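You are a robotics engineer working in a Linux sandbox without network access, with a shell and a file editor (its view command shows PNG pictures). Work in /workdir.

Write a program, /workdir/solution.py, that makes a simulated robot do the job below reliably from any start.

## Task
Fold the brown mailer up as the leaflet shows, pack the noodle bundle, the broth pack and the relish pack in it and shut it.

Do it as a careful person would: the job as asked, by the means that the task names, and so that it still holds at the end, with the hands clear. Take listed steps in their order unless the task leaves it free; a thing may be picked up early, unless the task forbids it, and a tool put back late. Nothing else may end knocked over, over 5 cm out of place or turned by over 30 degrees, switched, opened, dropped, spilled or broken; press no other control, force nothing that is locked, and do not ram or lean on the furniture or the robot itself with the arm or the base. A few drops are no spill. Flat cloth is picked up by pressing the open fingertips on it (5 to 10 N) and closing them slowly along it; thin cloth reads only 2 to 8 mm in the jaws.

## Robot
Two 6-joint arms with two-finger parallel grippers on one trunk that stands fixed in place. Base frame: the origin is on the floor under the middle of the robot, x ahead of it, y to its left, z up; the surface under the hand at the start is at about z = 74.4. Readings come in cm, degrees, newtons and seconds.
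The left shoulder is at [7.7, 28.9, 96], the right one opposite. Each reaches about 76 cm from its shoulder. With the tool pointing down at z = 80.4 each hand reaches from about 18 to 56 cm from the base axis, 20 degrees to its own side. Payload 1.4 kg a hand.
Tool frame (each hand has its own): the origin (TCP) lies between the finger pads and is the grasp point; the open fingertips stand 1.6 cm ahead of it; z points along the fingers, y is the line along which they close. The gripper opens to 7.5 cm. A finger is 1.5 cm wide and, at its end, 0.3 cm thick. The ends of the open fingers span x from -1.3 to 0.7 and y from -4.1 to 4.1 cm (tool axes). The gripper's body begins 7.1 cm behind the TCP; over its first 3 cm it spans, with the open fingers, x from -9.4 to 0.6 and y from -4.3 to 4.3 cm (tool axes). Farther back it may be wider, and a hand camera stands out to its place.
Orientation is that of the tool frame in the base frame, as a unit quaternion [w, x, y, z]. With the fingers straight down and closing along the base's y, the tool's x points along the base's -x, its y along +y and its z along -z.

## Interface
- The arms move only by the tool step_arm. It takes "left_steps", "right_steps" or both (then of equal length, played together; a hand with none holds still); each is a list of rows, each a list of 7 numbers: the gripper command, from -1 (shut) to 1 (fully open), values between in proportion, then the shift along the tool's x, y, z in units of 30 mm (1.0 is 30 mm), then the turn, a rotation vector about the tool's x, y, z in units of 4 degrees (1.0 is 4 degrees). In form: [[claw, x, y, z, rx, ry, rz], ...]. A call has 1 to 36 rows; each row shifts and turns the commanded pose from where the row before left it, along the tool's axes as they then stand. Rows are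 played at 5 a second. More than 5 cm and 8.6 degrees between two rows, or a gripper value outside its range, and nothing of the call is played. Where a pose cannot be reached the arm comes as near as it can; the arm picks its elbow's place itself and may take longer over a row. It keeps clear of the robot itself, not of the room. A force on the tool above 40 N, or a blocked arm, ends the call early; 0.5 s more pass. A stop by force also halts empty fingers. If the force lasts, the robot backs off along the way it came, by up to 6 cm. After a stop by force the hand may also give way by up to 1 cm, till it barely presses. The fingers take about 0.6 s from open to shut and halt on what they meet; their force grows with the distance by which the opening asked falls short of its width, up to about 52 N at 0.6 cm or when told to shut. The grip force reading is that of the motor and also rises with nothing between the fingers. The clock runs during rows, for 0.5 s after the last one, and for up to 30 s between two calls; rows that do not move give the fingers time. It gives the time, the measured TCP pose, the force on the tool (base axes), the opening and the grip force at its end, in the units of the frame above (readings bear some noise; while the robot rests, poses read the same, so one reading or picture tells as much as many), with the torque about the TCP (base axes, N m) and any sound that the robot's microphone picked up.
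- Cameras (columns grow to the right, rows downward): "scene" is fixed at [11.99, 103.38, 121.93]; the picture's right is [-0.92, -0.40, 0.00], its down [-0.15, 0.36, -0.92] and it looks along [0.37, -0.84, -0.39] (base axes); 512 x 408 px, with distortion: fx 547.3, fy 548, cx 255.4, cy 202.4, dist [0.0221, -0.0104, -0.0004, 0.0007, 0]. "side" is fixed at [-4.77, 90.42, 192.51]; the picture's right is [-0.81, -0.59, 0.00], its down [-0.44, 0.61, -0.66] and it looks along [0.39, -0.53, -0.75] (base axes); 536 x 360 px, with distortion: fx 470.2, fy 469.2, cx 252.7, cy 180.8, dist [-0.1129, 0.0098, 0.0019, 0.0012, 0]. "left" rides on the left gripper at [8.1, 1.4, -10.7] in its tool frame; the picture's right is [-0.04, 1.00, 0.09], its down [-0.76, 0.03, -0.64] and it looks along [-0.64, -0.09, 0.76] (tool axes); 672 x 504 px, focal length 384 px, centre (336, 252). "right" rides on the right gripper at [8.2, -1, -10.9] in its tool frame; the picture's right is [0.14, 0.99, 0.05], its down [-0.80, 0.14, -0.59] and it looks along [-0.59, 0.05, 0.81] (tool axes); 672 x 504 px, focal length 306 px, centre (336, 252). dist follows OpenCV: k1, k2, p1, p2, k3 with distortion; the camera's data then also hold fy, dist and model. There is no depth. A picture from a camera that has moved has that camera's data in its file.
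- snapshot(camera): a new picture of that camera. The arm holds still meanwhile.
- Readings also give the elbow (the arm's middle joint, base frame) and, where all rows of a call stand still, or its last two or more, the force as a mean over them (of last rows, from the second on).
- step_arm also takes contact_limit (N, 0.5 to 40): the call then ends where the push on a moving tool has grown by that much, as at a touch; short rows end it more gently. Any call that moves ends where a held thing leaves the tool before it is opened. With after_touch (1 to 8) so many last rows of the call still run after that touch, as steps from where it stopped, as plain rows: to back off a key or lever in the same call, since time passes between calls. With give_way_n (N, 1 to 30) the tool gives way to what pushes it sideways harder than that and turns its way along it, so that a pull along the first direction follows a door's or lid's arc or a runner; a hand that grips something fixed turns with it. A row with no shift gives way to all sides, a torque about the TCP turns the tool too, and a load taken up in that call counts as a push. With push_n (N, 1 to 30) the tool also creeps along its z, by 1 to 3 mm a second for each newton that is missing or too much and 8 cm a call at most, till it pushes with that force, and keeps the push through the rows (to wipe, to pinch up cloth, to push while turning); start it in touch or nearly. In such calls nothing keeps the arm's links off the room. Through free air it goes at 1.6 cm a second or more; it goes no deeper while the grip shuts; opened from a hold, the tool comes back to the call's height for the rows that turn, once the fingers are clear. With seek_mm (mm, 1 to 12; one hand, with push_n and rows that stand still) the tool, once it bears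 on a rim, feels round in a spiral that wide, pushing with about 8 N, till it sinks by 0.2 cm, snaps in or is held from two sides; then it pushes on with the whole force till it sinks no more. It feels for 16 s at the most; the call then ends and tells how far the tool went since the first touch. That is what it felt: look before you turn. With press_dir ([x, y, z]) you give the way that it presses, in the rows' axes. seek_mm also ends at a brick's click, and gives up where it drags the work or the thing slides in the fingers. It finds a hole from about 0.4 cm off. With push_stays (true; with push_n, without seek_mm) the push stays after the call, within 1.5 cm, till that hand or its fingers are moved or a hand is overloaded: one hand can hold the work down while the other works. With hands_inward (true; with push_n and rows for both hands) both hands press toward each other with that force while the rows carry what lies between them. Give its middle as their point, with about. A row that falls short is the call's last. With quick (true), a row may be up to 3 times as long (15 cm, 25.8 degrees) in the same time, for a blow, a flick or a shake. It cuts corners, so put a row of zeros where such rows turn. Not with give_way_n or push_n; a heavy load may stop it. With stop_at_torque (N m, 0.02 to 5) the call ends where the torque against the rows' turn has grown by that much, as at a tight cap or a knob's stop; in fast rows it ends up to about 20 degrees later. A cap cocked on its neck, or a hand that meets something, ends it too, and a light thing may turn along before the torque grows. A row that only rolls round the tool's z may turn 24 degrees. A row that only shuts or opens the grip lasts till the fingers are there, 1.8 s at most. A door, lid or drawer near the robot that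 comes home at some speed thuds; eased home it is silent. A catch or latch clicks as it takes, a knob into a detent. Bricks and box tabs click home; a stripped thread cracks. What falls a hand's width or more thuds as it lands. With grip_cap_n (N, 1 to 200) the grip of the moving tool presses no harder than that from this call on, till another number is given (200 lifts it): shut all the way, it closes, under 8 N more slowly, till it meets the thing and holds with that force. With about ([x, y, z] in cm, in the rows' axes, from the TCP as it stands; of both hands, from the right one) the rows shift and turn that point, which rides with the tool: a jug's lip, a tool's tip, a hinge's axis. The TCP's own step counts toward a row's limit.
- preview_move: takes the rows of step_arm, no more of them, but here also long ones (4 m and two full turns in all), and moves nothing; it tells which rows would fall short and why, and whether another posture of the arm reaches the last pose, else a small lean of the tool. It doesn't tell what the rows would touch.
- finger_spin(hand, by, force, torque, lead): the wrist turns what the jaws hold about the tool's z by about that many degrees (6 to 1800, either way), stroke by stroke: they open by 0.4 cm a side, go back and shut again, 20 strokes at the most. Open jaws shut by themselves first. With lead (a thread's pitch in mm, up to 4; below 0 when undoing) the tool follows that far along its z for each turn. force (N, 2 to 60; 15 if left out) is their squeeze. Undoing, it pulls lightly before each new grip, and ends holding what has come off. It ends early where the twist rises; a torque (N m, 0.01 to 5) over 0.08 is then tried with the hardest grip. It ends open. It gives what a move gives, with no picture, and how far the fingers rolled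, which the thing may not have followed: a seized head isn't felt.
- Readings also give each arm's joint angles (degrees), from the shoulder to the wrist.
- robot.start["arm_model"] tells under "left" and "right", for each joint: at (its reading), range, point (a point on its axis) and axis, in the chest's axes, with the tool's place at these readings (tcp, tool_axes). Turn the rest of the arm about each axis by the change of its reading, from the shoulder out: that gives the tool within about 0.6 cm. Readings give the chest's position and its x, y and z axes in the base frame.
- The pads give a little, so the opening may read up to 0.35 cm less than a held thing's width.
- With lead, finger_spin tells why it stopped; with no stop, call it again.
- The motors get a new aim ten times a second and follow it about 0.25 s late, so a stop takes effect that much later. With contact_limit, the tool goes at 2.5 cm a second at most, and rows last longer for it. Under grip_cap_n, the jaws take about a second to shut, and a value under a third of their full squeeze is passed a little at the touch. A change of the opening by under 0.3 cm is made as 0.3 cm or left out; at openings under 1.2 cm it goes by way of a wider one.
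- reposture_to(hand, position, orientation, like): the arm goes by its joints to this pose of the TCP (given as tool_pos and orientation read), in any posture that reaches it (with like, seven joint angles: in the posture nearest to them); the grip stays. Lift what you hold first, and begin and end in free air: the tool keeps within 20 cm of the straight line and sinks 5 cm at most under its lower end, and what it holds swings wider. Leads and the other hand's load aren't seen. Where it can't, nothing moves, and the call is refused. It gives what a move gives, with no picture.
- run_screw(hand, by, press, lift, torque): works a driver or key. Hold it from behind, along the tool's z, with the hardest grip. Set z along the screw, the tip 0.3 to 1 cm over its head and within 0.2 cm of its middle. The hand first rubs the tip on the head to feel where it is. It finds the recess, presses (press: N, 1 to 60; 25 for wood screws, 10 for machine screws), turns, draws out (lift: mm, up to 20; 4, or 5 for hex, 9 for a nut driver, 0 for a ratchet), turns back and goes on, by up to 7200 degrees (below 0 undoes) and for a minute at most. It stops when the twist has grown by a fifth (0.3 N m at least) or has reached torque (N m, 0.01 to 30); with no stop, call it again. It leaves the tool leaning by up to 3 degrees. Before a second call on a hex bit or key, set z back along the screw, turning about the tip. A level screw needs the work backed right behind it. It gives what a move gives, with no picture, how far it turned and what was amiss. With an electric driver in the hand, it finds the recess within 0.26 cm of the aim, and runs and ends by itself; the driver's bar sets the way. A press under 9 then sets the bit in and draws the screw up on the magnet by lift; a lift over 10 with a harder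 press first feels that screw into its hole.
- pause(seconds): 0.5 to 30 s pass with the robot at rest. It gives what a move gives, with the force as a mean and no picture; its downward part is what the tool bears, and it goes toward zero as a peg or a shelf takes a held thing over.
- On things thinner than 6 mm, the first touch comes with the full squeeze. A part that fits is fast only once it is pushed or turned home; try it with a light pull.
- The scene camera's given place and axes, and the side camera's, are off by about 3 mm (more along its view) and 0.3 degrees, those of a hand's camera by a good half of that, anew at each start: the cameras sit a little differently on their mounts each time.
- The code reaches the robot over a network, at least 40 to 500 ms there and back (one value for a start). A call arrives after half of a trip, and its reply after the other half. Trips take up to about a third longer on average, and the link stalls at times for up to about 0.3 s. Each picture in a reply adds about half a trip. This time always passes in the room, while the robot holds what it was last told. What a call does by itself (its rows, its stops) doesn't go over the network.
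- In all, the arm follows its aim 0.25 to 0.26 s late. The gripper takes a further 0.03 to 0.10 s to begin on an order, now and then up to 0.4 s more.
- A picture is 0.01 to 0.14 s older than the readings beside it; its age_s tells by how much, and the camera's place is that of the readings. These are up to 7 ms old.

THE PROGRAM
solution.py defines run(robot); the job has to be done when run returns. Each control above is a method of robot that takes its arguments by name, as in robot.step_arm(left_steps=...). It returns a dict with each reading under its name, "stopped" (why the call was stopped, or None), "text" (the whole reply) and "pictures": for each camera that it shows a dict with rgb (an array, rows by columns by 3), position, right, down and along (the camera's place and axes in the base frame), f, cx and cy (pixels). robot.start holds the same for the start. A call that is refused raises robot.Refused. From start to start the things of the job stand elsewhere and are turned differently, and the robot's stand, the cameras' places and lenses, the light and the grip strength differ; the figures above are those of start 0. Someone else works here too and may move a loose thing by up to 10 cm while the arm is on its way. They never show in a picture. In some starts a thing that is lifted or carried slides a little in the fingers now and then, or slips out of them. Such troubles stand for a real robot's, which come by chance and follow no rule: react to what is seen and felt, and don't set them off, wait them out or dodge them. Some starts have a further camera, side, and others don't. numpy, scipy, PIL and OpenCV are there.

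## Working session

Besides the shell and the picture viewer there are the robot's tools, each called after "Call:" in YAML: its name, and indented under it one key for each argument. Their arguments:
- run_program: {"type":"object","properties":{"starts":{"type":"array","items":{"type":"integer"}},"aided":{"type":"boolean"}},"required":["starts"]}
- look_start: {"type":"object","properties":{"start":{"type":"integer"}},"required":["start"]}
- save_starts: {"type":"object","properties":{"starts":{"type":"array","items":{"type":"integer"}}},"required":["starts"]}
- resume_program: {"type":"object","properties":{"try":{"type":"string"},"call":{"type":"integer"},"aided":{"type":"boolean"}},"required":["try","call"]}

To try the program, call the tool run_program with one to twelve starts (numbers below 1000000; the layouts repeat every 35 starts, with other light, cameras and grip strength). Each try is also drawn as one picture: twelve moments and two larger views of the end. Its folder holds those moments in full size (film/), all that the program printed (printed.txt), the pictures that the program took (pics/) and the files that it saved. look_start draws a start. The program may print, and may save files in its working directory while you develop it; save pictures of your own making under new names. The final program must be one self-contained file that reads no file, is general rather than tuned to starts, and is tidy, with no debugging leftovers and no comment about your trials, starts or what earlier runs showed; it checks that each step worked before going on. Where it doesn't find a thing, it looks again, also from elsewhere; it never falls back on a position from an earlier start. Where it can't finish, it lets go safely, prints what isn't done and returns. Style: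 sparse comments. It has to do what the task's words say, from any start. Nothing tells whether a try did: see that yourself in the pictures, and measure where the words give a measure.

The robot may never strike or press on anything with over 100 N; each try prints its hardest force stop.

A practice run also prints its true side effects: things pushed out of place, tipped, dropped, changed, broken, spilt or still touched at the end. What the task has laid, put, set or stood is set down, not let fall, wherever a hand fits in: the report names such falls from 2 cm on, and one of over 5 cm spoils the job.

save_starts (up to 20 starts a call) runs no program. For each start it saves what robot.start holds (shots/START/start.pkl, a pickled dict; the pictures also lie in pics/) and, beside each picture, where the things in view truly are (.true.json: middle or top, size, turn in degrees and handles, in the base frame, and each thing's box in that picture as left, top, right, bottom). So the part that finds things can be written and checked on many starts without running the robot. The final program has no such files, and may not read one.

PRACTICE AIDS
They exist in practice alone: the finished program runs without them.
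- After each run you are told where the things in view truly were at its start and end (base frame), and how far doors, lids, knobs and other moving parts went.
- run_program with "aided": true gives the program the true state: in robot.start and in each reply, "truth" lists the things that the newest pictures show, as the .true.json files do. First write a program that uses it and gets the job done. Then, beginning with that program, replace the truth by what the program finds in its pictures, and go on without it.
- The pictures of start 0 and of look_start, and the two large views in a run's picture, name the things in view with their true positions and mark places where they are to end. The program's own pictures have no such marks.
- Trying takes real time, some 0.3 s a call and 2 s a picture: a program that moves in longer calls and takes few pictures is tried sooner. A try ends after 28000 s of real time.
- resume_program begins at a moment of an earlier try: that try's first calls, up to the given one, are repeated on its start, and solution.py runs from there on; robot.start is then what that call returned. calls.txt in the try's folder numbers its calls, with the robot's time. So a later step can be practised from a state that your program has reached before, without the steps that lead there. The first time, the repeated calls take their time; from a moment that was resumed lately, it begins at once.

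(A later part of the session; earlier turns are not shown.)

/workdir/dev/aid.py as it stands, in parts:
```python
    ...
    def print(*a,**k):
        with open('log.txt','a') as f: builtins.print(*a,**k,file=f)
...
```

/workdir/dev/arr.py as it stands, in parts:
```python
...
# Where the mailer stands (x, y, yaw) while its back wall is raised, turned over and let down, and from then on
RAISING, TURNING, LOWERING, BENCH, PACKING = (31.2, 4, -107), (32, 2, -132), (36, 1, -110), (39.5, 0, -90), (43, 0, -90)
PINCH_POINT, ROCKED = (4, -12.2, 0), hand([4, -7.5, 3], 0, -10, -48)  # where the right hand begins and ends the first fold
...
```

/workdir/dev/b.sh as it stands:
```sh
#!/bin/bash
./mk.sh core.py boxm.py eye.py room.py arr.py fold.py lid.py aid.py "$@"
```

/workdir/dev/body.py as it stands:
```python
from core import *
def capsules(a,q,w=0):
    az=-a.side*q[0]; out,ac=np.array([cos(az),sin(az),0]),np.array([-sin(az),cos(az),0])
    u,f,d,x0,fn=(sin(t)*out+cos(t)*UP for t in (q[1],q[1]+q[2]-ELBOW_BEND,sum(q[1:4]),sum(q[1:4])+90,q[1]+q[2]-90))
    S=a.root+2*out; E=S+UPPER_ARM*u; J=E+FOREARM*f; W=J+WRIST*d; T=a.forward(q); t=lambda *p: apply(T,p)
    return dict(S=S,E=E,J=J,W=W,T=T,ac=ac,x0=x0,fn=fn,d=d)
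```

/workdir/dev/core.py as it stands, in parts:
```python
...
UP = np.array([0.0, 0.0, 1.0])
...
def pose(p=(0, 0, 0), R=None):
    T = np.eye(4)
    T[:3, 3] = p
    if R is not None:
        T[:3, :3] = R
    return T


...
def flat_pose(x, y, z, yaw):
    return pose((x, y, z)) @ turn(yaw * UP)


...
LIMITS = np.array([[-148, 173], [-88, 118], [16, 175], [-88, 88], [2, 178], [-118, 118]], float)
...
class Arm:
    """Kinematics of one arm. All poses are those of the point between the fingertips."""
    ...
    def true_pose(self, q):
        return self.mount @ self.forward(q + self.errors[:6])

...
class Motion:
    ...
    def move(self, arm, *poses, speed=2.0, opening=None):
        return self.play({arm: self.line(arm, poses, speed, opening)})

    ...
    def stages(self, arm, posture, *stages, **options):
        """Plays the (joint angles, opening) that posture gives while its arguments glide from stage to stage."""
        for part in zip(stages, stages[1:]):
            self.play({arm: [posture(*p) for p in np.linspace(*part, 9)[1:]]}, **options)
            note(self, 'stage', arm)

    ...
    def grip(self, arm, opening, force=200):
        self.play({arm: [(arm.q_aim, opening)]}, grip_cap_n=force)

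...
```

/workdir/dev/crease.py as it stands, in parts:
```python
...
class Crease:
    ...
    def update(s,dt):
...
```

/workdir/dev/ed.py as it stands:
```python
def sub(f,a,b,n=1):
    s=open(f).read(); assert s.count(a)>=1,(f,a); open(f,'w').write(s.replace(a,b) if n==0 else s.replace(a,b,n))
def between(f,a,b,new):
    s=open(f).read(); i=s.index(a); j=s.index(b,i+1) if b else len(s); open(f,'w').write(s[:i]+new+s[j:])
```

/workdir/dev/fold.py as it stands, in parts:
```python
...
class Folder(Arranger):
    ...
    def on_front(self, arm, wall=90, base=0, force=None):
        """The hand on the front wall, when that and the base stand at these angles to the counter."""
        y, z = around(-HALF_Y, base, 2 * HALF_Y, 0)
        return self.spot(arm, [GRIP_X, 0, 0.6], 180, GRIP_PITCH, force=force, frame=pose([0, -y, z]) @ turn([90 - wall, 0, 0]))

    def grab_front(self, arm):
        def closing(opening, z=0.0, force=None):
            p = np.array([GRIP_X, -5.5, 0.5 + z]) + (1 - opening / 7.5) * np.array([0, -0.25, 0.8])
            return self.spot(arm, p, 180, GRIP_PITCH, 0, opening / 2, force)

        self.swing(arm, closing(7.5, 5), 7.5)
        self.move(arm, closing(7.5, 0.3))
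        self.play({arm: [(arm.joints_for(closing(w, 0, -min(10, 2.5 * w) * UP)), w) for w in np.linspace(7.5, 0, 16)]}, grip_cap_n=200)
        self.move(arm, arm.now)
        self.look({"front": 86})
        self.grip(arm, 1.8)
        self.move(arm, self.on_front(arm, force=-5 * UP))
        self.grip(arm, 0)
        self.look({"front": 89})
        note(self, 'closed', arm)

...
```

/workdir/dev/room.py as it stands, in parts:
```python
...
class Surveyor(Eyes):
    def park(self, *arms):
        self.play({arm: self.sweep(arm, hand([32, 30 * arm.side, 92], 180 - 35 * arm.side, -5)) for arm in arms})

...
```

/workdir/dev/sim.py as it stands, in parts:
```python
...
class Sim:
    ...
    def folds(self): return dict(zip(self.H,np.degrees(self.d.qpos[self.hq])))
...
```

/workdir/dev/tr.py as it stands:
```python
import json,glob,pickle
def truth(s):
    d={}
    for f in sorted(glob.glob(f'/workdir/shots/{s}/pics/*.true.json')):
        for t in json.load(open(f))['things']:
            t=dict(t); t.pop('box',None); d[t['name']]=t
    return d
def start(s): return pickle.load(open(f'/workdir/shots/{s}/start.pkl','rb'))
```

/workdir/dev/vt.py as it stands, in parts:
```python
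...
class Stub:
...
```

```bash
cd /workdir/dev && cat plan.py coll2.py && sed -n 1,183p sim.py | cut -c1-220
```

```text
# plan.py runs...: dry plan of arrange() on surveyed maps (kinematic only)
from vt import *
import os
def note(*a): pass
def mapped(run):
    p=f'/workdir/dev/maps/{run}.pkl'; os.makedirs('maps',exist_ok=True)
    if not os.path.exists(p):
        m,V=cached(run); m.chart(V); pickle.dump({k:getattr(m,k) for k in ('B','packs','to_edge','to_clutter')},open(p,'wb'))
    return pickle.load(open(p,'rb'))
class P(Packer):
    def play(s,tracks,**o):
        for a,t in tracks.items():
            if t: a.q=a.q_aim=t[-1][0]; a.opening=t[-1][1]; a.width=max(4,a.opening)
    def allowed(s,*a): return True
    def resync(s,a): a.synced=True
    def look(s,tag=''):
        if sys._getframe(1).f_code.co_name=='slide_blank': s.log.append('S(%.0f,%.0f,%.0f)'%(*s.B[:2,3],heading(s.B))); s.outl((255,255,0))
    def outl(s,c): cv2.drawContours(s.im,cv2.findContours(s.footprint(s.B).astype('u1'),0,1)[0],-1,c)
    def pack_moved(s,*a): return False
    def shelve(s,n,w):
        Packer.shelve(s,n,w); s.log.append(n[0]+'(%.0f,%.0f)'%tuple(s.packs[n][:2,3])); s.im[s.to_packs([n])==0]=(0,255,0); s.im[(w>0)&(w<.5)]=(0,255,255)
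if __name__=='__main__':
    out=[]
    for run in sys.argv[1:]:
        m=P(Stub(start(0))); m.__dict__.update(mapped(run)); m.log=[]; t=time.time()
        m.im=np.dstack([90*(m.to_edge==0)+100*m.footprint(m.B),70*m.footprint(m.B),150*(m.to_clutter==0)]).astype('u1'); m.im[m.to_packs(PACKS)==0]=255
        try: m.park(*m.arms); m.arrange()
        except Failed as e: m.log.append(str(e))
        print(run,round(time.time()-t),*m.log); im=m.im[::-1,::-1].copy(); cv2.putText(im,run,(3,14),0,.5,(255,255,255)); out.append(im)
    sheet(out,min(4,len(out)) if len(out)!=6 else 3)
from body import *
import pickle,re
np.set_printoptions(precision=2,suppress=True,linewidth=200)
log=pickle.load(open('../runs/012_start0/log.pkl','rb'))
A={'left':Arm('left',1),'right':Arm('right',-1)}
def spheres(a,q,w):
    c=capsules(a,q); T=c['T']; t=lambda *p: apply(T,p); out=[]
    def cap(n,p,q,r,k=4): out.extend((n,x,r) for x in np.linspace(p,q,k))
    cap('fore',c['E']+6*c['fn'],c['J'],3,10); cap('J',c['J']-2*c['ac'],c['J']+2*c['ac'],3.2,3); cap('W',c['W']-2*c['x0'],c['W']+2*c['x0'],3.2,3); cap('JW',c['W']+3*c['x0'],c['J']+2*c['x0'],2.2,3)
    cap('barrel',c['W'],t(-4.4,0,-10),3); 
    for y in (-3.3,0,3.3): cap('rail',t(-8.4,y,-7.7),t(-.4,y,-7.7),1.4)
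    for s in (-1,1):
        cap('fin',t(0,s*w/2,-.4),t(-.3,s*(w/2+.9),-6),.6);cap('fin',t(0,s*w/2,-.4),t(-6,s*(w/2+.9),-5.5),.6); cap('slide',t(-8.4,s*(w/2+1),-6.3),t(-.4,s*(w/2+1),-6.3),1.2)
    cap('stalk',t(-2,0,-12.6),t(8,0,-12.6),.6,6); cap('cam',t(9,0,-13.3),t(9,0,-13.3),2,1)
    return [o[0] for o in out],np.array([o[1] for o in out]),np.array([o[2] for o in out])
import collections
R=collections.defaultdict(list); ok=[]
for kind,q,qr,t in log:
    k=re.search(r'row (\d+): the arm would meet (\w+ \w+)',t)
    def dist(q):
        n,p,r=spheres(A['left'],q,0)
        if kind=='body':
            D=np.linalg.norm(np.maximum(0,np.c_[p[:,0]-14,np.abs(p[:,2]-86.8)-2.5]),axis=1)-r; return ('body',n[D.argmin()]),round(float(D.min()),1)
        n2,p2,r2=spheres(A['right'],qr,0)
        D=np.linalg.norm(p[:,None]-p2,axis=2)-r[:,None]-r2; a,b=np.unravel_index(D.argmin(),D.shape); return tuple(sorted((n[a],n2[b]))),round(float(D.min()),1)
    if not k:
        if t.startswith('every'): ok.append(dist(q[-1])[::-1])
        continue
    i=int(k.group(1))-1
    if i<5 or (kind=='body')!=('robot' in k.group(2)): continue
    n,d=dist((q[i]+q[i-1])/2); R[n].append(d)
for k,v in sorted(R.items()): print(k,sorted(v))
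print(sorted(ok)[:8])
"""Offline stand-in built from measured geometry."""
import mujoco, pickle, sys, copy, time
exec(open('/workdir/dev/core.py').read()); exec(open('/workdir/dev/boxm.py').read())
from scipy.spatial import ConvexHull
from body import capsules
TN={'front':'front wall','back':'back wall','lid':'lid','tuck':'tuck flap'}
for s_ in ('left ','right '): TN.update({s_+'front ear':s_+'front ear',s_+'back ear':s_+'back ear',s_+'wing':s_+'lid wing',s_+'outer':s_+'outer wall',s_+'top':s_+'wall top',s_+'inner':s_+'inner wall'})
PAR=dict(mu=.6,mut=.4,muc=.5,k=1.35,yld=19,dens=.5,fr=.03,kf=300,tipt=.36)
exec(open('/workdir/dev/crease.py').read())
def v(x): return ' '.join('%.6g'%a for a in np.ravel(x))
def spheres(a,q,w):
    c=capsules(a,q); T=c['T']; t=lambda *p: apply(T,p); out=[]
    def cap(n,p,q,r,k=4): out.extend((n,x,r) for x in np.linspace(p,q,k))
    cap('fore',c['E']+6*c['fn'],c['J'],5,10); cap('J',c['J']-2*c['ac'],c['J']+2*c['ac'],6,3); cap('W',c['W']-6.5*c['x0'],c['W']+1*c['x0'],5.3,4)
    cap('barrel',c['W'],t(-4.4,0,-10),4)
    for y in (-3.3,3.3): cap('rail',t(-8.4,y,-7.7),t(-.4,y,-7.7),2.7,3)
    for s in (-1,1):
        cap('fin',t(0,s*w/2,-.4),t(-.3,s*(w/2+.9),-6),.6,3); cap('slide',t(-8.4,s*(w/2+1),-6.3),t(-.4,s*(w/2+1),-6.3),1.2,3)
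    cap('cam',t(4,0,-12.6),t(9,0,-13.3),1.6,2)
    return [o[0] for o in out],np.array([o[1] for o in out]),np.array([o[2] for o in out])
class Sim:
    class Refused(Exception): pass
    def __init__(self,box=(43.9,5,74.4,-100),items=None,errors=None,folds=None,**par):
        P=self.P={**PAR,**par}; self.A={'left':Arm('left',1),'right':Arm('right',-1)}; meshes=[]; self.zt=box[2]
        def mesh(pts,attr):
            meshes.append(f'<mesh name="m{len(meshes)}" vertex="{v(np.array(pts)/100)}"/>'); return f'<geom type="mesh" mesh="m{len(meshes)-1}" {attr}/>'
        def cub(x,y,z): return [(a,b,c) for a in x for b in y for c in z]
        def cyl(p,q,r):
            T=tool(p,q-p,np.array([.31,.52,.77])); return apply(T,[(r*cos(a),r*sin(a),z) for a in range(0,360,45) for z in (0,np.linalg.norm(q-p))])
        q0=self.q0=np.array([10,16,92,72,90,10.]); xml='';act='';eq=''
        for h,a in self.A.items():
            if errors: a.errors[:]=errors[h]
            c=capsules(a,q0+a.errors[:6]); M=a.mount; T=a.true_pose(q0); w=lambda p: apply(M,p); d=lambda x: M[:3,:3]@x
            pts=[a.root,c['S'],c['E'],c['J'],c['W'],c['W']]; ax=[-a.side*UP,c['ac'],c['ac'],c['ac'],-a.side*c['x0'],-a.side*c['T'][:3,2]]
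            G=f'contype="{2 if a.side>0 else 4}" conaffinity="1" priority="2" friction="{P["mu"]} .002" condim="4" '
            col='rgba=".12 .12 .13 1"'
            geo=[mesh(w(cyl(a.root-[0,0,6],a.root,4)),G+'mass=".3" '+col),mesh(w(cyl(c['S'],c['E'],3)),G+'mass="1" rgba=".8 .8 .8 1"'),mesh(w(cyl(c['E']+6*c['fn'],c['J'],2.6)),G+'mass=".8" rgba=".8 .8 .8 1"'),
                 mesh(w(cyl(c['J']-3.5*c['ac'],c['J']+3.5*c['ac'],3)),G+'mass=".1" '+col)+mesh(w(cyl(c['W']-8.5*c['x0'],c['W']+3.5*c['x0'],3)),G+'mass=".3" '+col),
                 mesh(w(cyl(c['W'],apply(c['T'],[-4.4,0,-14]),2.9)),G+'mass=".3" '+col),
                 mesh(apply(T,cyl(np.array([-4.4,0,-14]),np.array([-4.4,0,-8.7]),2.9)),G+'mass=".35" '+col)+mesh(apply(T,cub((-9.4,.6),(-4.3,4.3),(-9,-7.3))),G+'mass=".1" '+col)
                 +mesh(apply(T,cub((8.4,11),(-1.4,1.4),(-15,-12.4))),G+'mass=".01" name="'+h+'cam" '+col)+mesh(apply(T,cub((-2,8.4),(-.4,.4),(-13.8,-13))),G+'mass=".01" name="'+h+'stalk" '+col)]
            for i in range(6):
                xml+=f'<body name="{h}{i}" gravcomp="1"><joint name="{h}{i}" pos="{v(w(pts[i])/100)}" axis="{v(d(ax[i]))}" armature="{.03 if i<3 else .004}" frictionloss="{.45 if i<3 else .055}" solimpfriction=".99 .999 
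                act+=f'<position joint="{h}{i}" kp="{1/(1/(75 if i<3 else 10)+1/P["kf"])}"/>'
            for s in (1,-1):
                t=P['tipt']; sec=lambda z,x0,x1,th,t0=0: cub((x0,x1),(s*t0,s*th),(z,))
                S=[(0,-.5,.5,t),(-2.2,-2.5,.55,.65),(-3.8,-4.4,.6,1.25),(-4.8,-6.5,.6,1.65),(-5.4,-9.3,.6,1.85),(-7.2,-9.3,.6,1.9)]; S=[sec(*A_,.04*(i>1)+.01*(i>0))+sec(*B_,.02*(i>1)) for i,(A_,B_) in enumerate(zip(S,S[1
                xml+=f'<body name="{h}f{s}" gravcomp="1"><joint name="{h}f{s}" type="slide" axis="{v(s*T[:3,1])}" range="0 .0376" armature=".5" damping="60"/>'+''.join(mesh(apply(T,A_),G+'mass=".01" '+col) for A_ in S)+'
                act+=f'<position joint="{h}f{s}" kp="8000" forcerange="-30 30"/>'
            eq+=f'<joint joint1="{h}f1" joint2="{h}f-1" solref=".004 1"/>'
            xml+='</body>'*6
        self.len={}
        def panel(n):
            par,pt,ax,o=PANELS[n]; o=np.array(o,float); s=f'<body name="{n}">'
            if par:
                L=self.len[n]=np.ptp((o@np.abs(ax))[np.abs((o-pt)@np.abs(ax)[::-1])<.01])/100
                s+=f'<joint name="{n}" pos="{v(np.r_[pt,.15]/100)}" axis="{v(np.r_[ax,0])}" stiffness="{P["k"]*L}" damping="{.06*L}" solimpfriction=".99 .999 .001" solreffriction=".005 1" frictionloss="{P["fr"]*L}" armat
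            else: s=f'<body name="base" pos="{v(np.array(box[:3])/100)}" euler="0 0 {np.radians(box[3])}"><freejoint name="base"/>'
            mass=ConvexHull(o).volume*1e-4*P['dens']; o=TRIM(n,o)
            for i,part in enumerate(o): s+=mesh([(x,y,z) for x,y in part for z in (0,.3)],f'name="{n+"_"*i}" mass="{1e-5 if i else mass}" friction="{P["muc"]}" rgba=".86 .67 .49 1"')
            return s+''.join(panel(c) for c in PANELS if PANELS[c][0]==n)+'</body>'
        xml+=panel('base'); self.items=items or {}
        for n,(c,sz,yaw) in self.items.items():
            col={'n':'.9 .85 .65','b':'.1 .3 .7','r':'.8 .12 .1'}[n[0]]
            xml+=f'<body name="{n}" pos="{v(np.r_[c[:2],box[2]+sz[2]/2+(c[3] if len(c)>3 else 0)]/100)}" euler="0 0 {np.radians(yaw)}"><freejoint name="{n}"/>'+mesh(cub(*[(-x/2,x/2) for x in sz]),f'mass=".05" friction=".
        xml+=f'<geom name="table" type="plane" size="2 2 1" pos="0 0 {box[2]/100}" friction="{P["mut"]}" priority="1"/>'+mesh(cub((-8,14),(-45,45),(84.3,89.3)),'name="platform" rgba=".1 .1 .1 1"')
        self.m=m=mujoco.MjModel.from_xml_string(f'<mujoco><compiler angle="radian"/><option timestep=".002" integrator="implicitfast" cone="elliptic" impratio="10"/><default><geom solref=".005 1" solimp=".97 .995 .001"/>
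        self.d=mujoco.MjData(m); self.H=[n for n in PANELS if n!='base']; self.hq=np.array([m.joint(n).qposadr[0] for n in self.H]); self.hd=np.array([m.joint(n).dofadr[0] for n in self.H])
        self.aq={h:[m.joint(f'{h}{i}').qposadr[0] for i in range(6)] for h in self.A}
        self.cmd={h:q0.copy() for h in self.A}; self.g={h:7.5 for h in self.A}; self.gc=dict(self.g); self.cap={h:30 for h in self.A}
        for h in self.A:
            for s in (1,-1): self.d.joint(f'{h}f{s}').qpos[0]=.0375
        self.cr=Crease(self); self.sounds=[]; self.film=[]; self.touch=set(); self.filming=False; self.warned=set(); self.maxF=0; self.quiet=False
        for n,a in (folds or {}).items(): self.cr.preset(n,a)
        self.faces={}
        self.advance(self.cmd,.3); self.start=self.reply(); self.start['pictures']={}
    def advance(self,to,dt):
        n=max(1,round(dt/.02)); fr=dict(self.cmd); m,d=self.m,self.d
        for i in range(n):
            for k,h in enumerate(self.A):
                d.ctrl[8*k:8*k+6]=np.radians(fr[h]+(to[h]-fr[h])*(i+1)/n-self.q0)
                self.gc[h]+=np.clip((self.g[h] or -.6)-self.gc[h],-.25,.25); d.ctrl[8*k+6:8*k+8]=self.gc[h]/200
                m.actuator_forcerange[8*k+6:8*k+8,0]=-self.cap[h]
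            mujoco.mj_step(m,d,10); self.cr.update(.02)
        self.cmd=dict(to)
        F={h:np.zeros(3) for h in self.A}; f=np.zeros(6)
        for i,c in enumerate(d.contact):
            t=m.geom_contype[c.geom]
            if t.max()>1:
                mujoco.mj_contactForce(m,d,i,f); k=int(t.argmax()); h='left' if t[k]==2 else 'right'; F[h]+=(c.frame.reshape(3,3).T@f[:3])*(1 if k else -1)
                nm=lambda g: m.geom(g).name or m.body(m.geom_bodyid[g]).name
                part=nm(c.geom[k])[len(h):]; self.touch.add(h[0].upper()+('' if part[0]=='f' else '('+part+')')+':'+nm(c.geom[1-k]))
        self.F=F; self.maxF=max(self.maxF,*[np.linalg.norm(x) for x in F.values()])
    def q(self,h):
        q=self.q0+np.degrees(self.d.qpos[self.aq[h]]); k=STIFFNESS/100; return q+(self.cmd[h]-q)*k/(k+self.P['kf'])
    def T(self,n): b=self.d.body(n); return pose(b.xpos*100,b.xmat.reshape(3,3))
    def folds(self): return dict(zip(self.H,np.degrees(self.d.qpos[self.hq])))
    def reply(self,extra=(),stopped=None):
        r={'stopped':stopped,'clock':self.d.time,'text':'\n'.join(['clock',*extra,*['sound: '+s for s in self.sounds]]),'pictures':{},'touch':sorted(self.touch)}
        if self.sounds: r['sound']=', '.join(self.sounds)
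        self.sounds=[]; self.touch=set()
        for h,a in self.A.items():
            T=a.forward(self.q(h))@inv(TIP); r[h+'_tool_pos']=T[:3,3].round(2).tolist(); r[h+'_orientation']=np.roll(Rot.from_matrix(T[:3,:3]).as_quat(),1).round(3).tolist()
            r[h+'_ft_force']=(self.F[h]+np.random.randn(3)*self.P.get('fn',0)).tolist(); r[h+'_grip_width']=round(200*self.d.joint(h+'f1').qpos[0],2); r[h+'_grasp_force']=0
        B=self.T('base'); tr=[dict(name='brown mailer',centre=apply(B,[0,0,.15]).round(1).tolist(),yaw=heading(B),tilt=round(np.degrees(np.arccos(min(1,B[2,2])))),foot_top_z=[B[2,3],B[2,3]+.3])]
        for n,a in self.folds().items(): tr.append(dict(name='brown mailer '+TN[n],now=a,pivot=list(self.d.joint(n).xanchor*100)))
        for n,(c,sz,yaw) in self.items.items(): T=self.T(n); tr.append(dict(name=n,centre=T[:3,3].round(1).tolist(),size=sz,yaw=heading(T),tilt=round(np.degrees(np.arccos(min(1,T[2,2]))))))
        r['truth']=tr
        return r
    def step_arm(self,left_steps=None,right_steps=None,grip_cap_n=None):
        S={h:s for h,s in (('left',left_steps),('right',right_steps)) if s}; extra=[]; stopped=None
        if grip_cap_n:
            for h in S: self.cap[h]=min(30,grip_cap_n)
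        for i in range(len(next(iter(S.values())))):
            to=dict(self.cmd)
            for h,s in S.items():
                a=self.A[h]; r=np.array(s[i]); assert np.linalg.norm(r[1:4])*3<=5 and np.linalg.norm(r[4:])*4<=8.6 and abs(r[0])<=1,r
                self.g[h]=(r[0]+1)*3.75; to[h]=a.inverse(a.forward(to[h])@inv(TIP)@pose(r[1:4]*3)@turn(r[4:]*4)@TIP)
            (n,p,r),(n2,p2,r2)=sp=[spheres(self.A[h],to[h],self.g[h]) for h in self.A]
            D=np.linalg.norm(p[:,None]-p2,axis=2)-r[:,None]-r2; a,b=np.unravel_index(D.argmin(),D.shape)
            if D.min()<0 and not any('ARMS' in e for e in extra): extra.append(f'ARMS CLOSE {n[a]} {n2[b]} {D.min():.1f} at {i}')
            for (n,p,r),h in zip(sp,self.A):
                D=np.linalg.norm(np.maximum(0,np.c_[p[:,0]-14,np.abs(p[:,1])-45,np.abs(p[:,2]-86.8)-2.5]),axis=1)-r-1.4
                if D.min()<0 and not any('PLAT' in e for e in extra): extra.append(f'PLATFORM {h} {n[D.argmin()]} {D.min():.1f} at {i}')
            self.advance(to,.2 if any(np.abs(s[i][1:]).max()>1e-6 for s in S.values()) else .9)
            if max(np.linalg.norm(f) for f in self.F.values())>40 and 'FORCE>40' not in extra: extra.append('FORCE>40')
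        self.advance(self.cmd,.5)
        return self.reply(extra,stopped)
    def reposture_to(self,hand,position,orientation):
        self.advance({**self.cmd,hand:self.A[hand].inverse(pose(position,Rot.from_quat(np.roll(orientation,-1)).as_matrix())@TIP)},1); return self.reply()
    def preview_move(self,**k): return {'text':''}
    def pause(self,seconds): self.advance(self.cmd,min(seconds,3)); return self.reply()
    def snapshot(self,camera): return {'pictures':{camera:None}}
    def render(self,C,f,size=(400,300),ortho=False,flat=False,skip=()):
        m,d=self.m,self.d; W,H=size; img=np.full((H,W,3),135,'u1'); Z=np.zeros((H,W),'f4'); Ci=inv(C); light=unit([-.3,.4,1])
            if m.geom_type[g]!=7 or m.geom(g).name in skip or m.body(m.geom_bodyid[g]).name in skip: continue
            if g not in self.faces:
                i=m.geom_dataid[g]; V=m.mesh_vert[m.mesh_vertadr[i]:][:m.mesh_vertnum[i]].astype(float)*100; fs=[]
                for e in np.unique(ConvexHull(V).equations.round(3),axis=0):
                    k=np.where(np.abs(V@e[:3]+e[3])<.03)[0]; u=V[k]-V[k].mean(0); fs.append((k[np.argsort(np.arctan2(np.cross(u[0],u)@e[:3],u@u[0]))],e[:3]))
                self.faces[g]=V,fs
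            V,fs=self.faces[g]; G=pose(d.geom_xpos[g]*100,d.geom_xmat[g].reshape(3,3)); T=Ci@G; X=apply(T,V)
            if X[:,2].max()<1: continue
            for k,nn in fs:
                n=T[:3,:3]@nn; Y=X[k]; dd=n@Y[0]
                if dd>=-1e-3: continue
                if Y[:,2].min()<1:
                    Y=np.array([p for a,b in zip(Y,np.roll(Y,-1,0)) for p in ([a] if a[2]>=1 else [])+([a+(b-a)*(1-a[2])/(b[2]-a[2])] if (a[2]<1)!=(b[2]<1) else [])])
                    if len(Y)<3: continue
                U=Y[:,:2]/Y[:,2:]*f+[W/2-.5,H/2-.5]; x0,y0=np.clip(np.floor(U.min(0)),0,size).astype(int); x1,y1=np.clip(np.ceil(U.max(0))+1,0,size).astype(int)
                if x1<=x0 or y1<=y0: continue
                xx,yy=np.arange(x0,x1,dtype='f4')[None],np.arange(y0,y1,dtype='f4')[:,None]; e=np.full((y1-y0,x1-x0),99,'f4')
                for a,b in zip(U,np.roll(U,-1,0)):
                    t=(b-a)/(np.linalg.norm(b-a)+1e-9); e=np.minimum(e,(xx-float(a[0]))*float(t[1])-(yy-float(a[1]))*float(t[0]))
                iz=((xx-W/2+.5)*float(n[0]/f/dd)+(yy-H/2+.5)*float(n[1]/f/dd)+float(n[2]/dd)); mk=(e>0)&(iz>Z[y0:y1,x0:x1]); Z[y0:y1,x0:x1][mk]=iz[mk]
                col=m.geom_rgba[g,:3]*(.68+.32*(G[:3,:3]@nn)@light)*255
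                if not flat and col.max()<40: col=col*3
                img[y0:y1,x0:x1][mk]=col
                if not flat: img[y0:y1,x0:x1][mk&(e<.7)]=col*.5
        return img
    def shot(self,tag,views=None):
        B=self.T('base'); B=flat_pose(*B[:2,3],self.zt,heading(B)); out=[]
        for e in views or self.views:
            c=np.array(e[3:6] if len(e)>3 else [0,3,7],float); e=unit(e[:3]); out.append(self.render(B@tool(c+150*e,-e,np.cross(UP,e)),900,(260,200),skip=('platform','left0','left1','left2','right0','right1','right2')))
        im=np.vstack(out); cv2.putText(im,tag,(3,14),0,.5,(255,255,255),1); self.film.append(im)
    views=[(-.5,-1,.7)]
    def save(self,path='/tmp/a.png',cols=6,sel=slice(None)):
        F=self.film[sel]
        if not F: return
        cols=min(cols,len(F)); F=F+[F[0]*0]*(-len(F)%cols); cv2.imwrite(path,np.vstack([np.hstack(F[i:i+cols]) for i in range(0,len(F),cols)])[...,::-1])
def cal(s): C=pickle.load(open('/workdir/dev/cal.pkl','rb')); return {h:C[s,h] for h in ('left','right')}
def go(sim,**kw):
    import runpy,traceback
    try: runpy.run_path('/workdir/solution.py')['run'](sim)
    except Exception: print(''.join(traceback.format_exc().splitlines(True)[-9:]))
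    sim.save(**kw)
def at(s,errs=None,**par):
    import json; th={}
    for c in ('side','scene','left','right'):
        for t in json.load(open(f'/workdir/shots/{s%35}/pics/000_{c}.true.json'))['things']: th[t['name']]=t
    b=th['brown mailer']; z=(b['centre'][2]+sum(b['foot_top_z']))/3-.15
    return Sim(box=(*b['centre'][:2],z,b['yaw']),items={n:(np.array(th[n]['centre']),th[n]['size'],th[n]['yaw']) for n in ('noodle bundle','broth pack','relish pack') if n in th},errors=cal(s if errs is None else errs),*
```

```bash
cd /workdir/dev && cat > kin.py <<'E'
# kinematic dry run: smallest joint margin per stage
from vt import *
_margin=Arm.margin
class K(Packer):
    def play(s,tracks,**o):
        f=sys._getframe(1)
        while f.f_code.co_name in vars(Motion) or f.f_code.co_name in('hop','rise','roll'): f=f.f_back
        for a,t in tracks.items():
            for q,w in t:
                T=a.true_pose(q); g=_margin(a,T); j=np.minimum(q-LIMITS[:,0],LIMITS[:,1]-q); k=f.f_code.co_name
                s.log[k]=min(s.log.get(k,(99,)),(round(g),a.name[0]+(str(j.argmin()+1) if j.min()<g+.01 else 'P')))
            if t: a.q=a.q_aim=t[-1][0]; a.opening=t[-1][1]; a.width=max(.3,a.opening)
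        s.heard='click'; return True
    def allowed(s,*a): return True
    def wait(s,t): pass
    def resync(s,a): a.synced=True
    def look(s,w=()): s.folds.update(w)
def kin(box,stages,folds):
    m=K(Stub(start(0))); m.log={}; m.B=flat_pose(*box); m.folds.update(folds); m.park(*m.arms); m.log={}
    Arm.margin=lambda *a: 50
    try:
        for s in stages.split(): eval('m.'+s,{**globals(),**dict(m=m,L=m.left,R=m.right)})
    except Failed as e: m.log['F']=(0,str(e))
    Arm.margin=_margin
    return m.log
if __name__=='__main__':
    for i,b in enumerate(eval(sys.argv[2])):
        L=kin(b,sys.argv[1],eval(sys.argv[3]) if sys.argv[3:] else {'back':89,'front':89})
        if not i: print(*L)
        print(b,*[f'{g}{w}' for g,w in L.values()])
E
./py kin.py "shut(R)" "product((37,39,41,43),(-4,0,4),(73.3,75.3),(-90,))"
```

```text
take_lid fold_wing leave_lid fold_tuck lower_lid
(37, -4, 73.3, -90) 16r6 17r6 16r6 -3r3 -9lP
(37, -4, 75.3, -90) 16r6 17r6 16r6 -2r3 -5lP
(37, 0, 73.3, -90) 23r5 20l5 22l5 2r3 -12lP
(37, 0, 75.3, -90) 23r5 20l5 22l5 4r3 -7lP
(37, 4, 73.3, -90) 26r5 17l6 16l6 2rP -14lP
(37, 4, 75.3, -90) 26r5 17l6 16l6 11r3 -10lP
(39, -4, 73.3, -90) 17r6 17r6 17r6 0r3 2lP
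(39, -4, 75.3, -90) 17r6 17r6 17r6 1r3 5lP
(39, 0, 73.3, -90) 22r5 20l5 22l5 6r3 0lP
(39, 0, 75.3, -90) 22r5 20l5 22l5 7r3 3lP
(39, 4, 73.3, -90) 25r5 17l6 17l6 9rP -3lP
(39, 4, 75.3, -90) 25r5 17l6 17l6 12l4 0lP
(41, -4, 73.3, -90) 17r6 18r5 17r6 4r3 14lP
(41, -4, 75.3, -90) 17r6 18r5 17r6 5r3 16lP
(41, 0, 73.3, -90) 22r5 20l5 21l5 7r4 12l3
(41, 0, 75.3, -90) 22r5 20l5 21l5 10r3 13l3
(41, 4, 73.3, -90) 25r5 18l5 17l6 11r4 7l3
(41, 4, 75.3, -90) 25r5 18l5 17l6 11l4 8l3
(43, -4, 73.3, -90) 18r6 18r5 18r6 6r4 21l3
(43, -4, 75.3, -90) 16r4 18r4 18r6 6r4 23l3
(43, 0, 73.3, -90) 22r5 19l5 21l5 9r4 16l3
(43, 0, 75.3, -90) 22r5 19l5 21l5 9r4 17l3
(43, 4, 73.3, -90) 24r5 18l5 18l6 12r4 11l3
(43, 4, 75.3, -90) 24r5 18l4 18l6 9l4 12l3
```

```bash
cd /workdir/dev && sed -i 's/k=f.f_code.co_name$/k=f.f_code.co_name+(str(f.f_lineno-f.f_code.co_firstlineno) if os.environ.get("LN") else "")/' kin.py && LN=1 ./py kin.py "tuck_in(R)" "product((39,41,43,45),(0,4),(74.3,),(-88,-94,-100))"
```

```text
fold_tuck11 fold_tuck12 fold_tuck13 fold_tuck14 fold_tuck16 fold_tuck17 fold_tuck18 fold_tuck19 fold_tuck20 fold_tuck22 fold_tuck23 lower_lid14 lower_lid18 lower_lid19 lower_lid21 lower_lid22 lower_lid25 lower_lid27
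(39, 0, 74.3, -88) 15r4 16r4 28r4 17r3 23l4 25l4 38l4 17r3 6r3 35l4 37l4 9lP 36r6 50r5 9lP -1lP 52r5 51r4
(39, 0, 74.3, -94) 22r4 24r4 35r4 16r3 15l4 18l4 31l4 16r3 7r3 28l4 30l4 15lP 37r3 53r5 15lP 5lP 54r3 54r3
(39, 0, 74.3, -100) 27r4 30r4 42r4 15r3 7l4 9l4 23l4 15r3 6rP 19l4 22l4 18l4 32r3 54r3 18l4 11l3 49r3 49r3
(39, 4, 74.3, -88) 21r4 20r4 30r4 22r3 17l4 19l4 36l4 22r3 12r3 33l4 35l4 6lP 44r3 52r5 6lP -3lP 54r5 52r4
(39, 4, 74.3, -94) 26r4 28r4 38r4 22r3 9l4 12l4 29l4 22r3 10rP 26l4 28l4 12l3 38r3 55r5 12l3 3lP 57r5 57r4
(39, 4, 74.3, -100) 27r4 35r4 44r4 16rP 1l4 4l4 21l4 16rP 5rP 18l4 20l4 12l4 33r3 58r5 12l4 6l3 53r3 53r3
(41, 0, 74.3, -88) 13r4 14r4 24r4 19r4 22l4 24l4 35l4 21r3 10r3 31l4 34l4 21lP 36r6 50r5 21lP 11lP 52r5 48r4
(41, 0, 74.3, -94) 21r4 23r4 32r4 19r3 13l4 15l4 27l4 19r3 10r3 23l4 26l4 22l3 41r3 52r5 22l3 13l3 54r5 54r4
(41, 0, 74.3, -100) 26r4 30r4 39r4 19r3 4l4 6l4 18l4 19r3 11r3 13l4 17l4 16l4 35r3 55r5 21l4 15l3 54r3 54r3
(41, 4, 74.3, -88) 19r4 15r4 26r4 21r4 15l4 18l4 33l4 26r3 14r4 30l4 32l4 16l3 44r4 51r5 16l3 7l3 54r5 50r4
(41, 4, 74.3, -94) 26r4 25r4 35r4 25r3 7l4 10l4 25l4 25r3 15r4 22l4 24l4 16l3 42r3 54r5 16l3 8l3 56r5 55r4
(41, 4, 74.3, -100) 27r4 32r4 42r4 25r3 -1l4 1l4 17l4 25r3 12rP 13l4 16l4 15l4 37r3 58r5 15l4 10l3 58r3 58r3
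(43, 0, 74.3, -88) 11r4 8r4 20r4 14r4 20l4 22l4 31l4 25r3 13r3 26l4 29l4 27l3 35r6 49r5 27l3 16l3 52r5 46r4
(43, 0, 74.3, -94) 20r4 19r4 29r4 23r3 11l4 13l4 22l4 23r3 13r3 16l4 20l4 19l4 44r6 52r5 25l4 17l3 54r5 52r4
(43, 0, 74.3, -100) 26r4 27r4 37r4 22r3 1l4 -3l4 10l4 22r3 14r3 -2l4 9l4 8l4 39r3 54r5 23l4 19l3 57r5 57r4
(43, 4, 74.3, -88) 17r4 8r4 21r4 14r4 14l4 16l4 29l4 30r3 16r4 25l4 28l4 20l3 41r4 51r5 20l3 11l3 53r5 47r4
(43, 4, 74.3, -94) 25r4 20r4 31r4 25r4 5l4 7l4 20l4 29r3 16r4 16l4 19l4 19l4 46r3 54r5 19l4 13l3 56r5 53r4
(43, 4, 74.3, -100) 27r4 29r4 39r4 29r3 -5l4 -3l4 10l4 29r3 18r4 4l4 10l4 9l4 40r3 57r5 18l4 11l6 59r5 58r4
(45, 0, 74.3, -88) 9r4 -5r4 14r4 6r4 18l4 17l4 25l4 29r3 15r4 20l4 24l4 23l4 35r4 49r5 30l4 20l3 51r5 43r4
(45, 0, 74.3, -94) 18r4 13r4 25r4 19r4 8l4 0l3 14l4 27r3 15r4 -2l3 13l4 12l4 43r4 51r5 27l4 21l3 53r5 49r4
(45, 0, 74.3, -100) 26r4 23r4 33r4 26r3 -4l4 -8l4 -1l3 26r3 16r4 -3l4 -3l4 -3l4 43r3 54r5 32l3 23l6 56r5 55r4
(45, 4, 74.3, -88) 14r4 1r4 14r4 -1r3 12l4 14l4 24l4 34r3 17r4 20l4 23l4 22l4 37r4 50r5 24l4 15l3 53r5 44r4
(45, 4, 74.3, -94) 23r4 14r4 26r4 19r4 2l4 4l4 14l4 33r3 18r4 7l4 13l4 12l4 45r4 53r5 22l4 17l3 55r5 50r4
(45, 4, 74.3, -100) 27r4 25r4 35r4 29r4 -9l4 -12l4 -5l4 32r3 19r4 -7l4 -2l4 -2l4 44r3 56r5 20l4 11l6 58r5 56r4
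```

```bash
cd /workdir/dev && python3 - <<'E'
from ed import *
sub('arr.py','(43, 0, -90)','(41, 1, -92)')
sub('fold.py','''        self.grip(arm, 1.8)
        self.move(arm, self.on_front(arm, force=-5 * UP))
''','''        self.grip(arm, 1.8)
        self.move(arm, pose(UP) @ arm.now, pose(0.7 * UP) @ self.on_front(arm), self.on_front(arm, force=-5 * UP), speed=0.7)
''')
E
./b.sh t3.py
```

```text
(no output)
```

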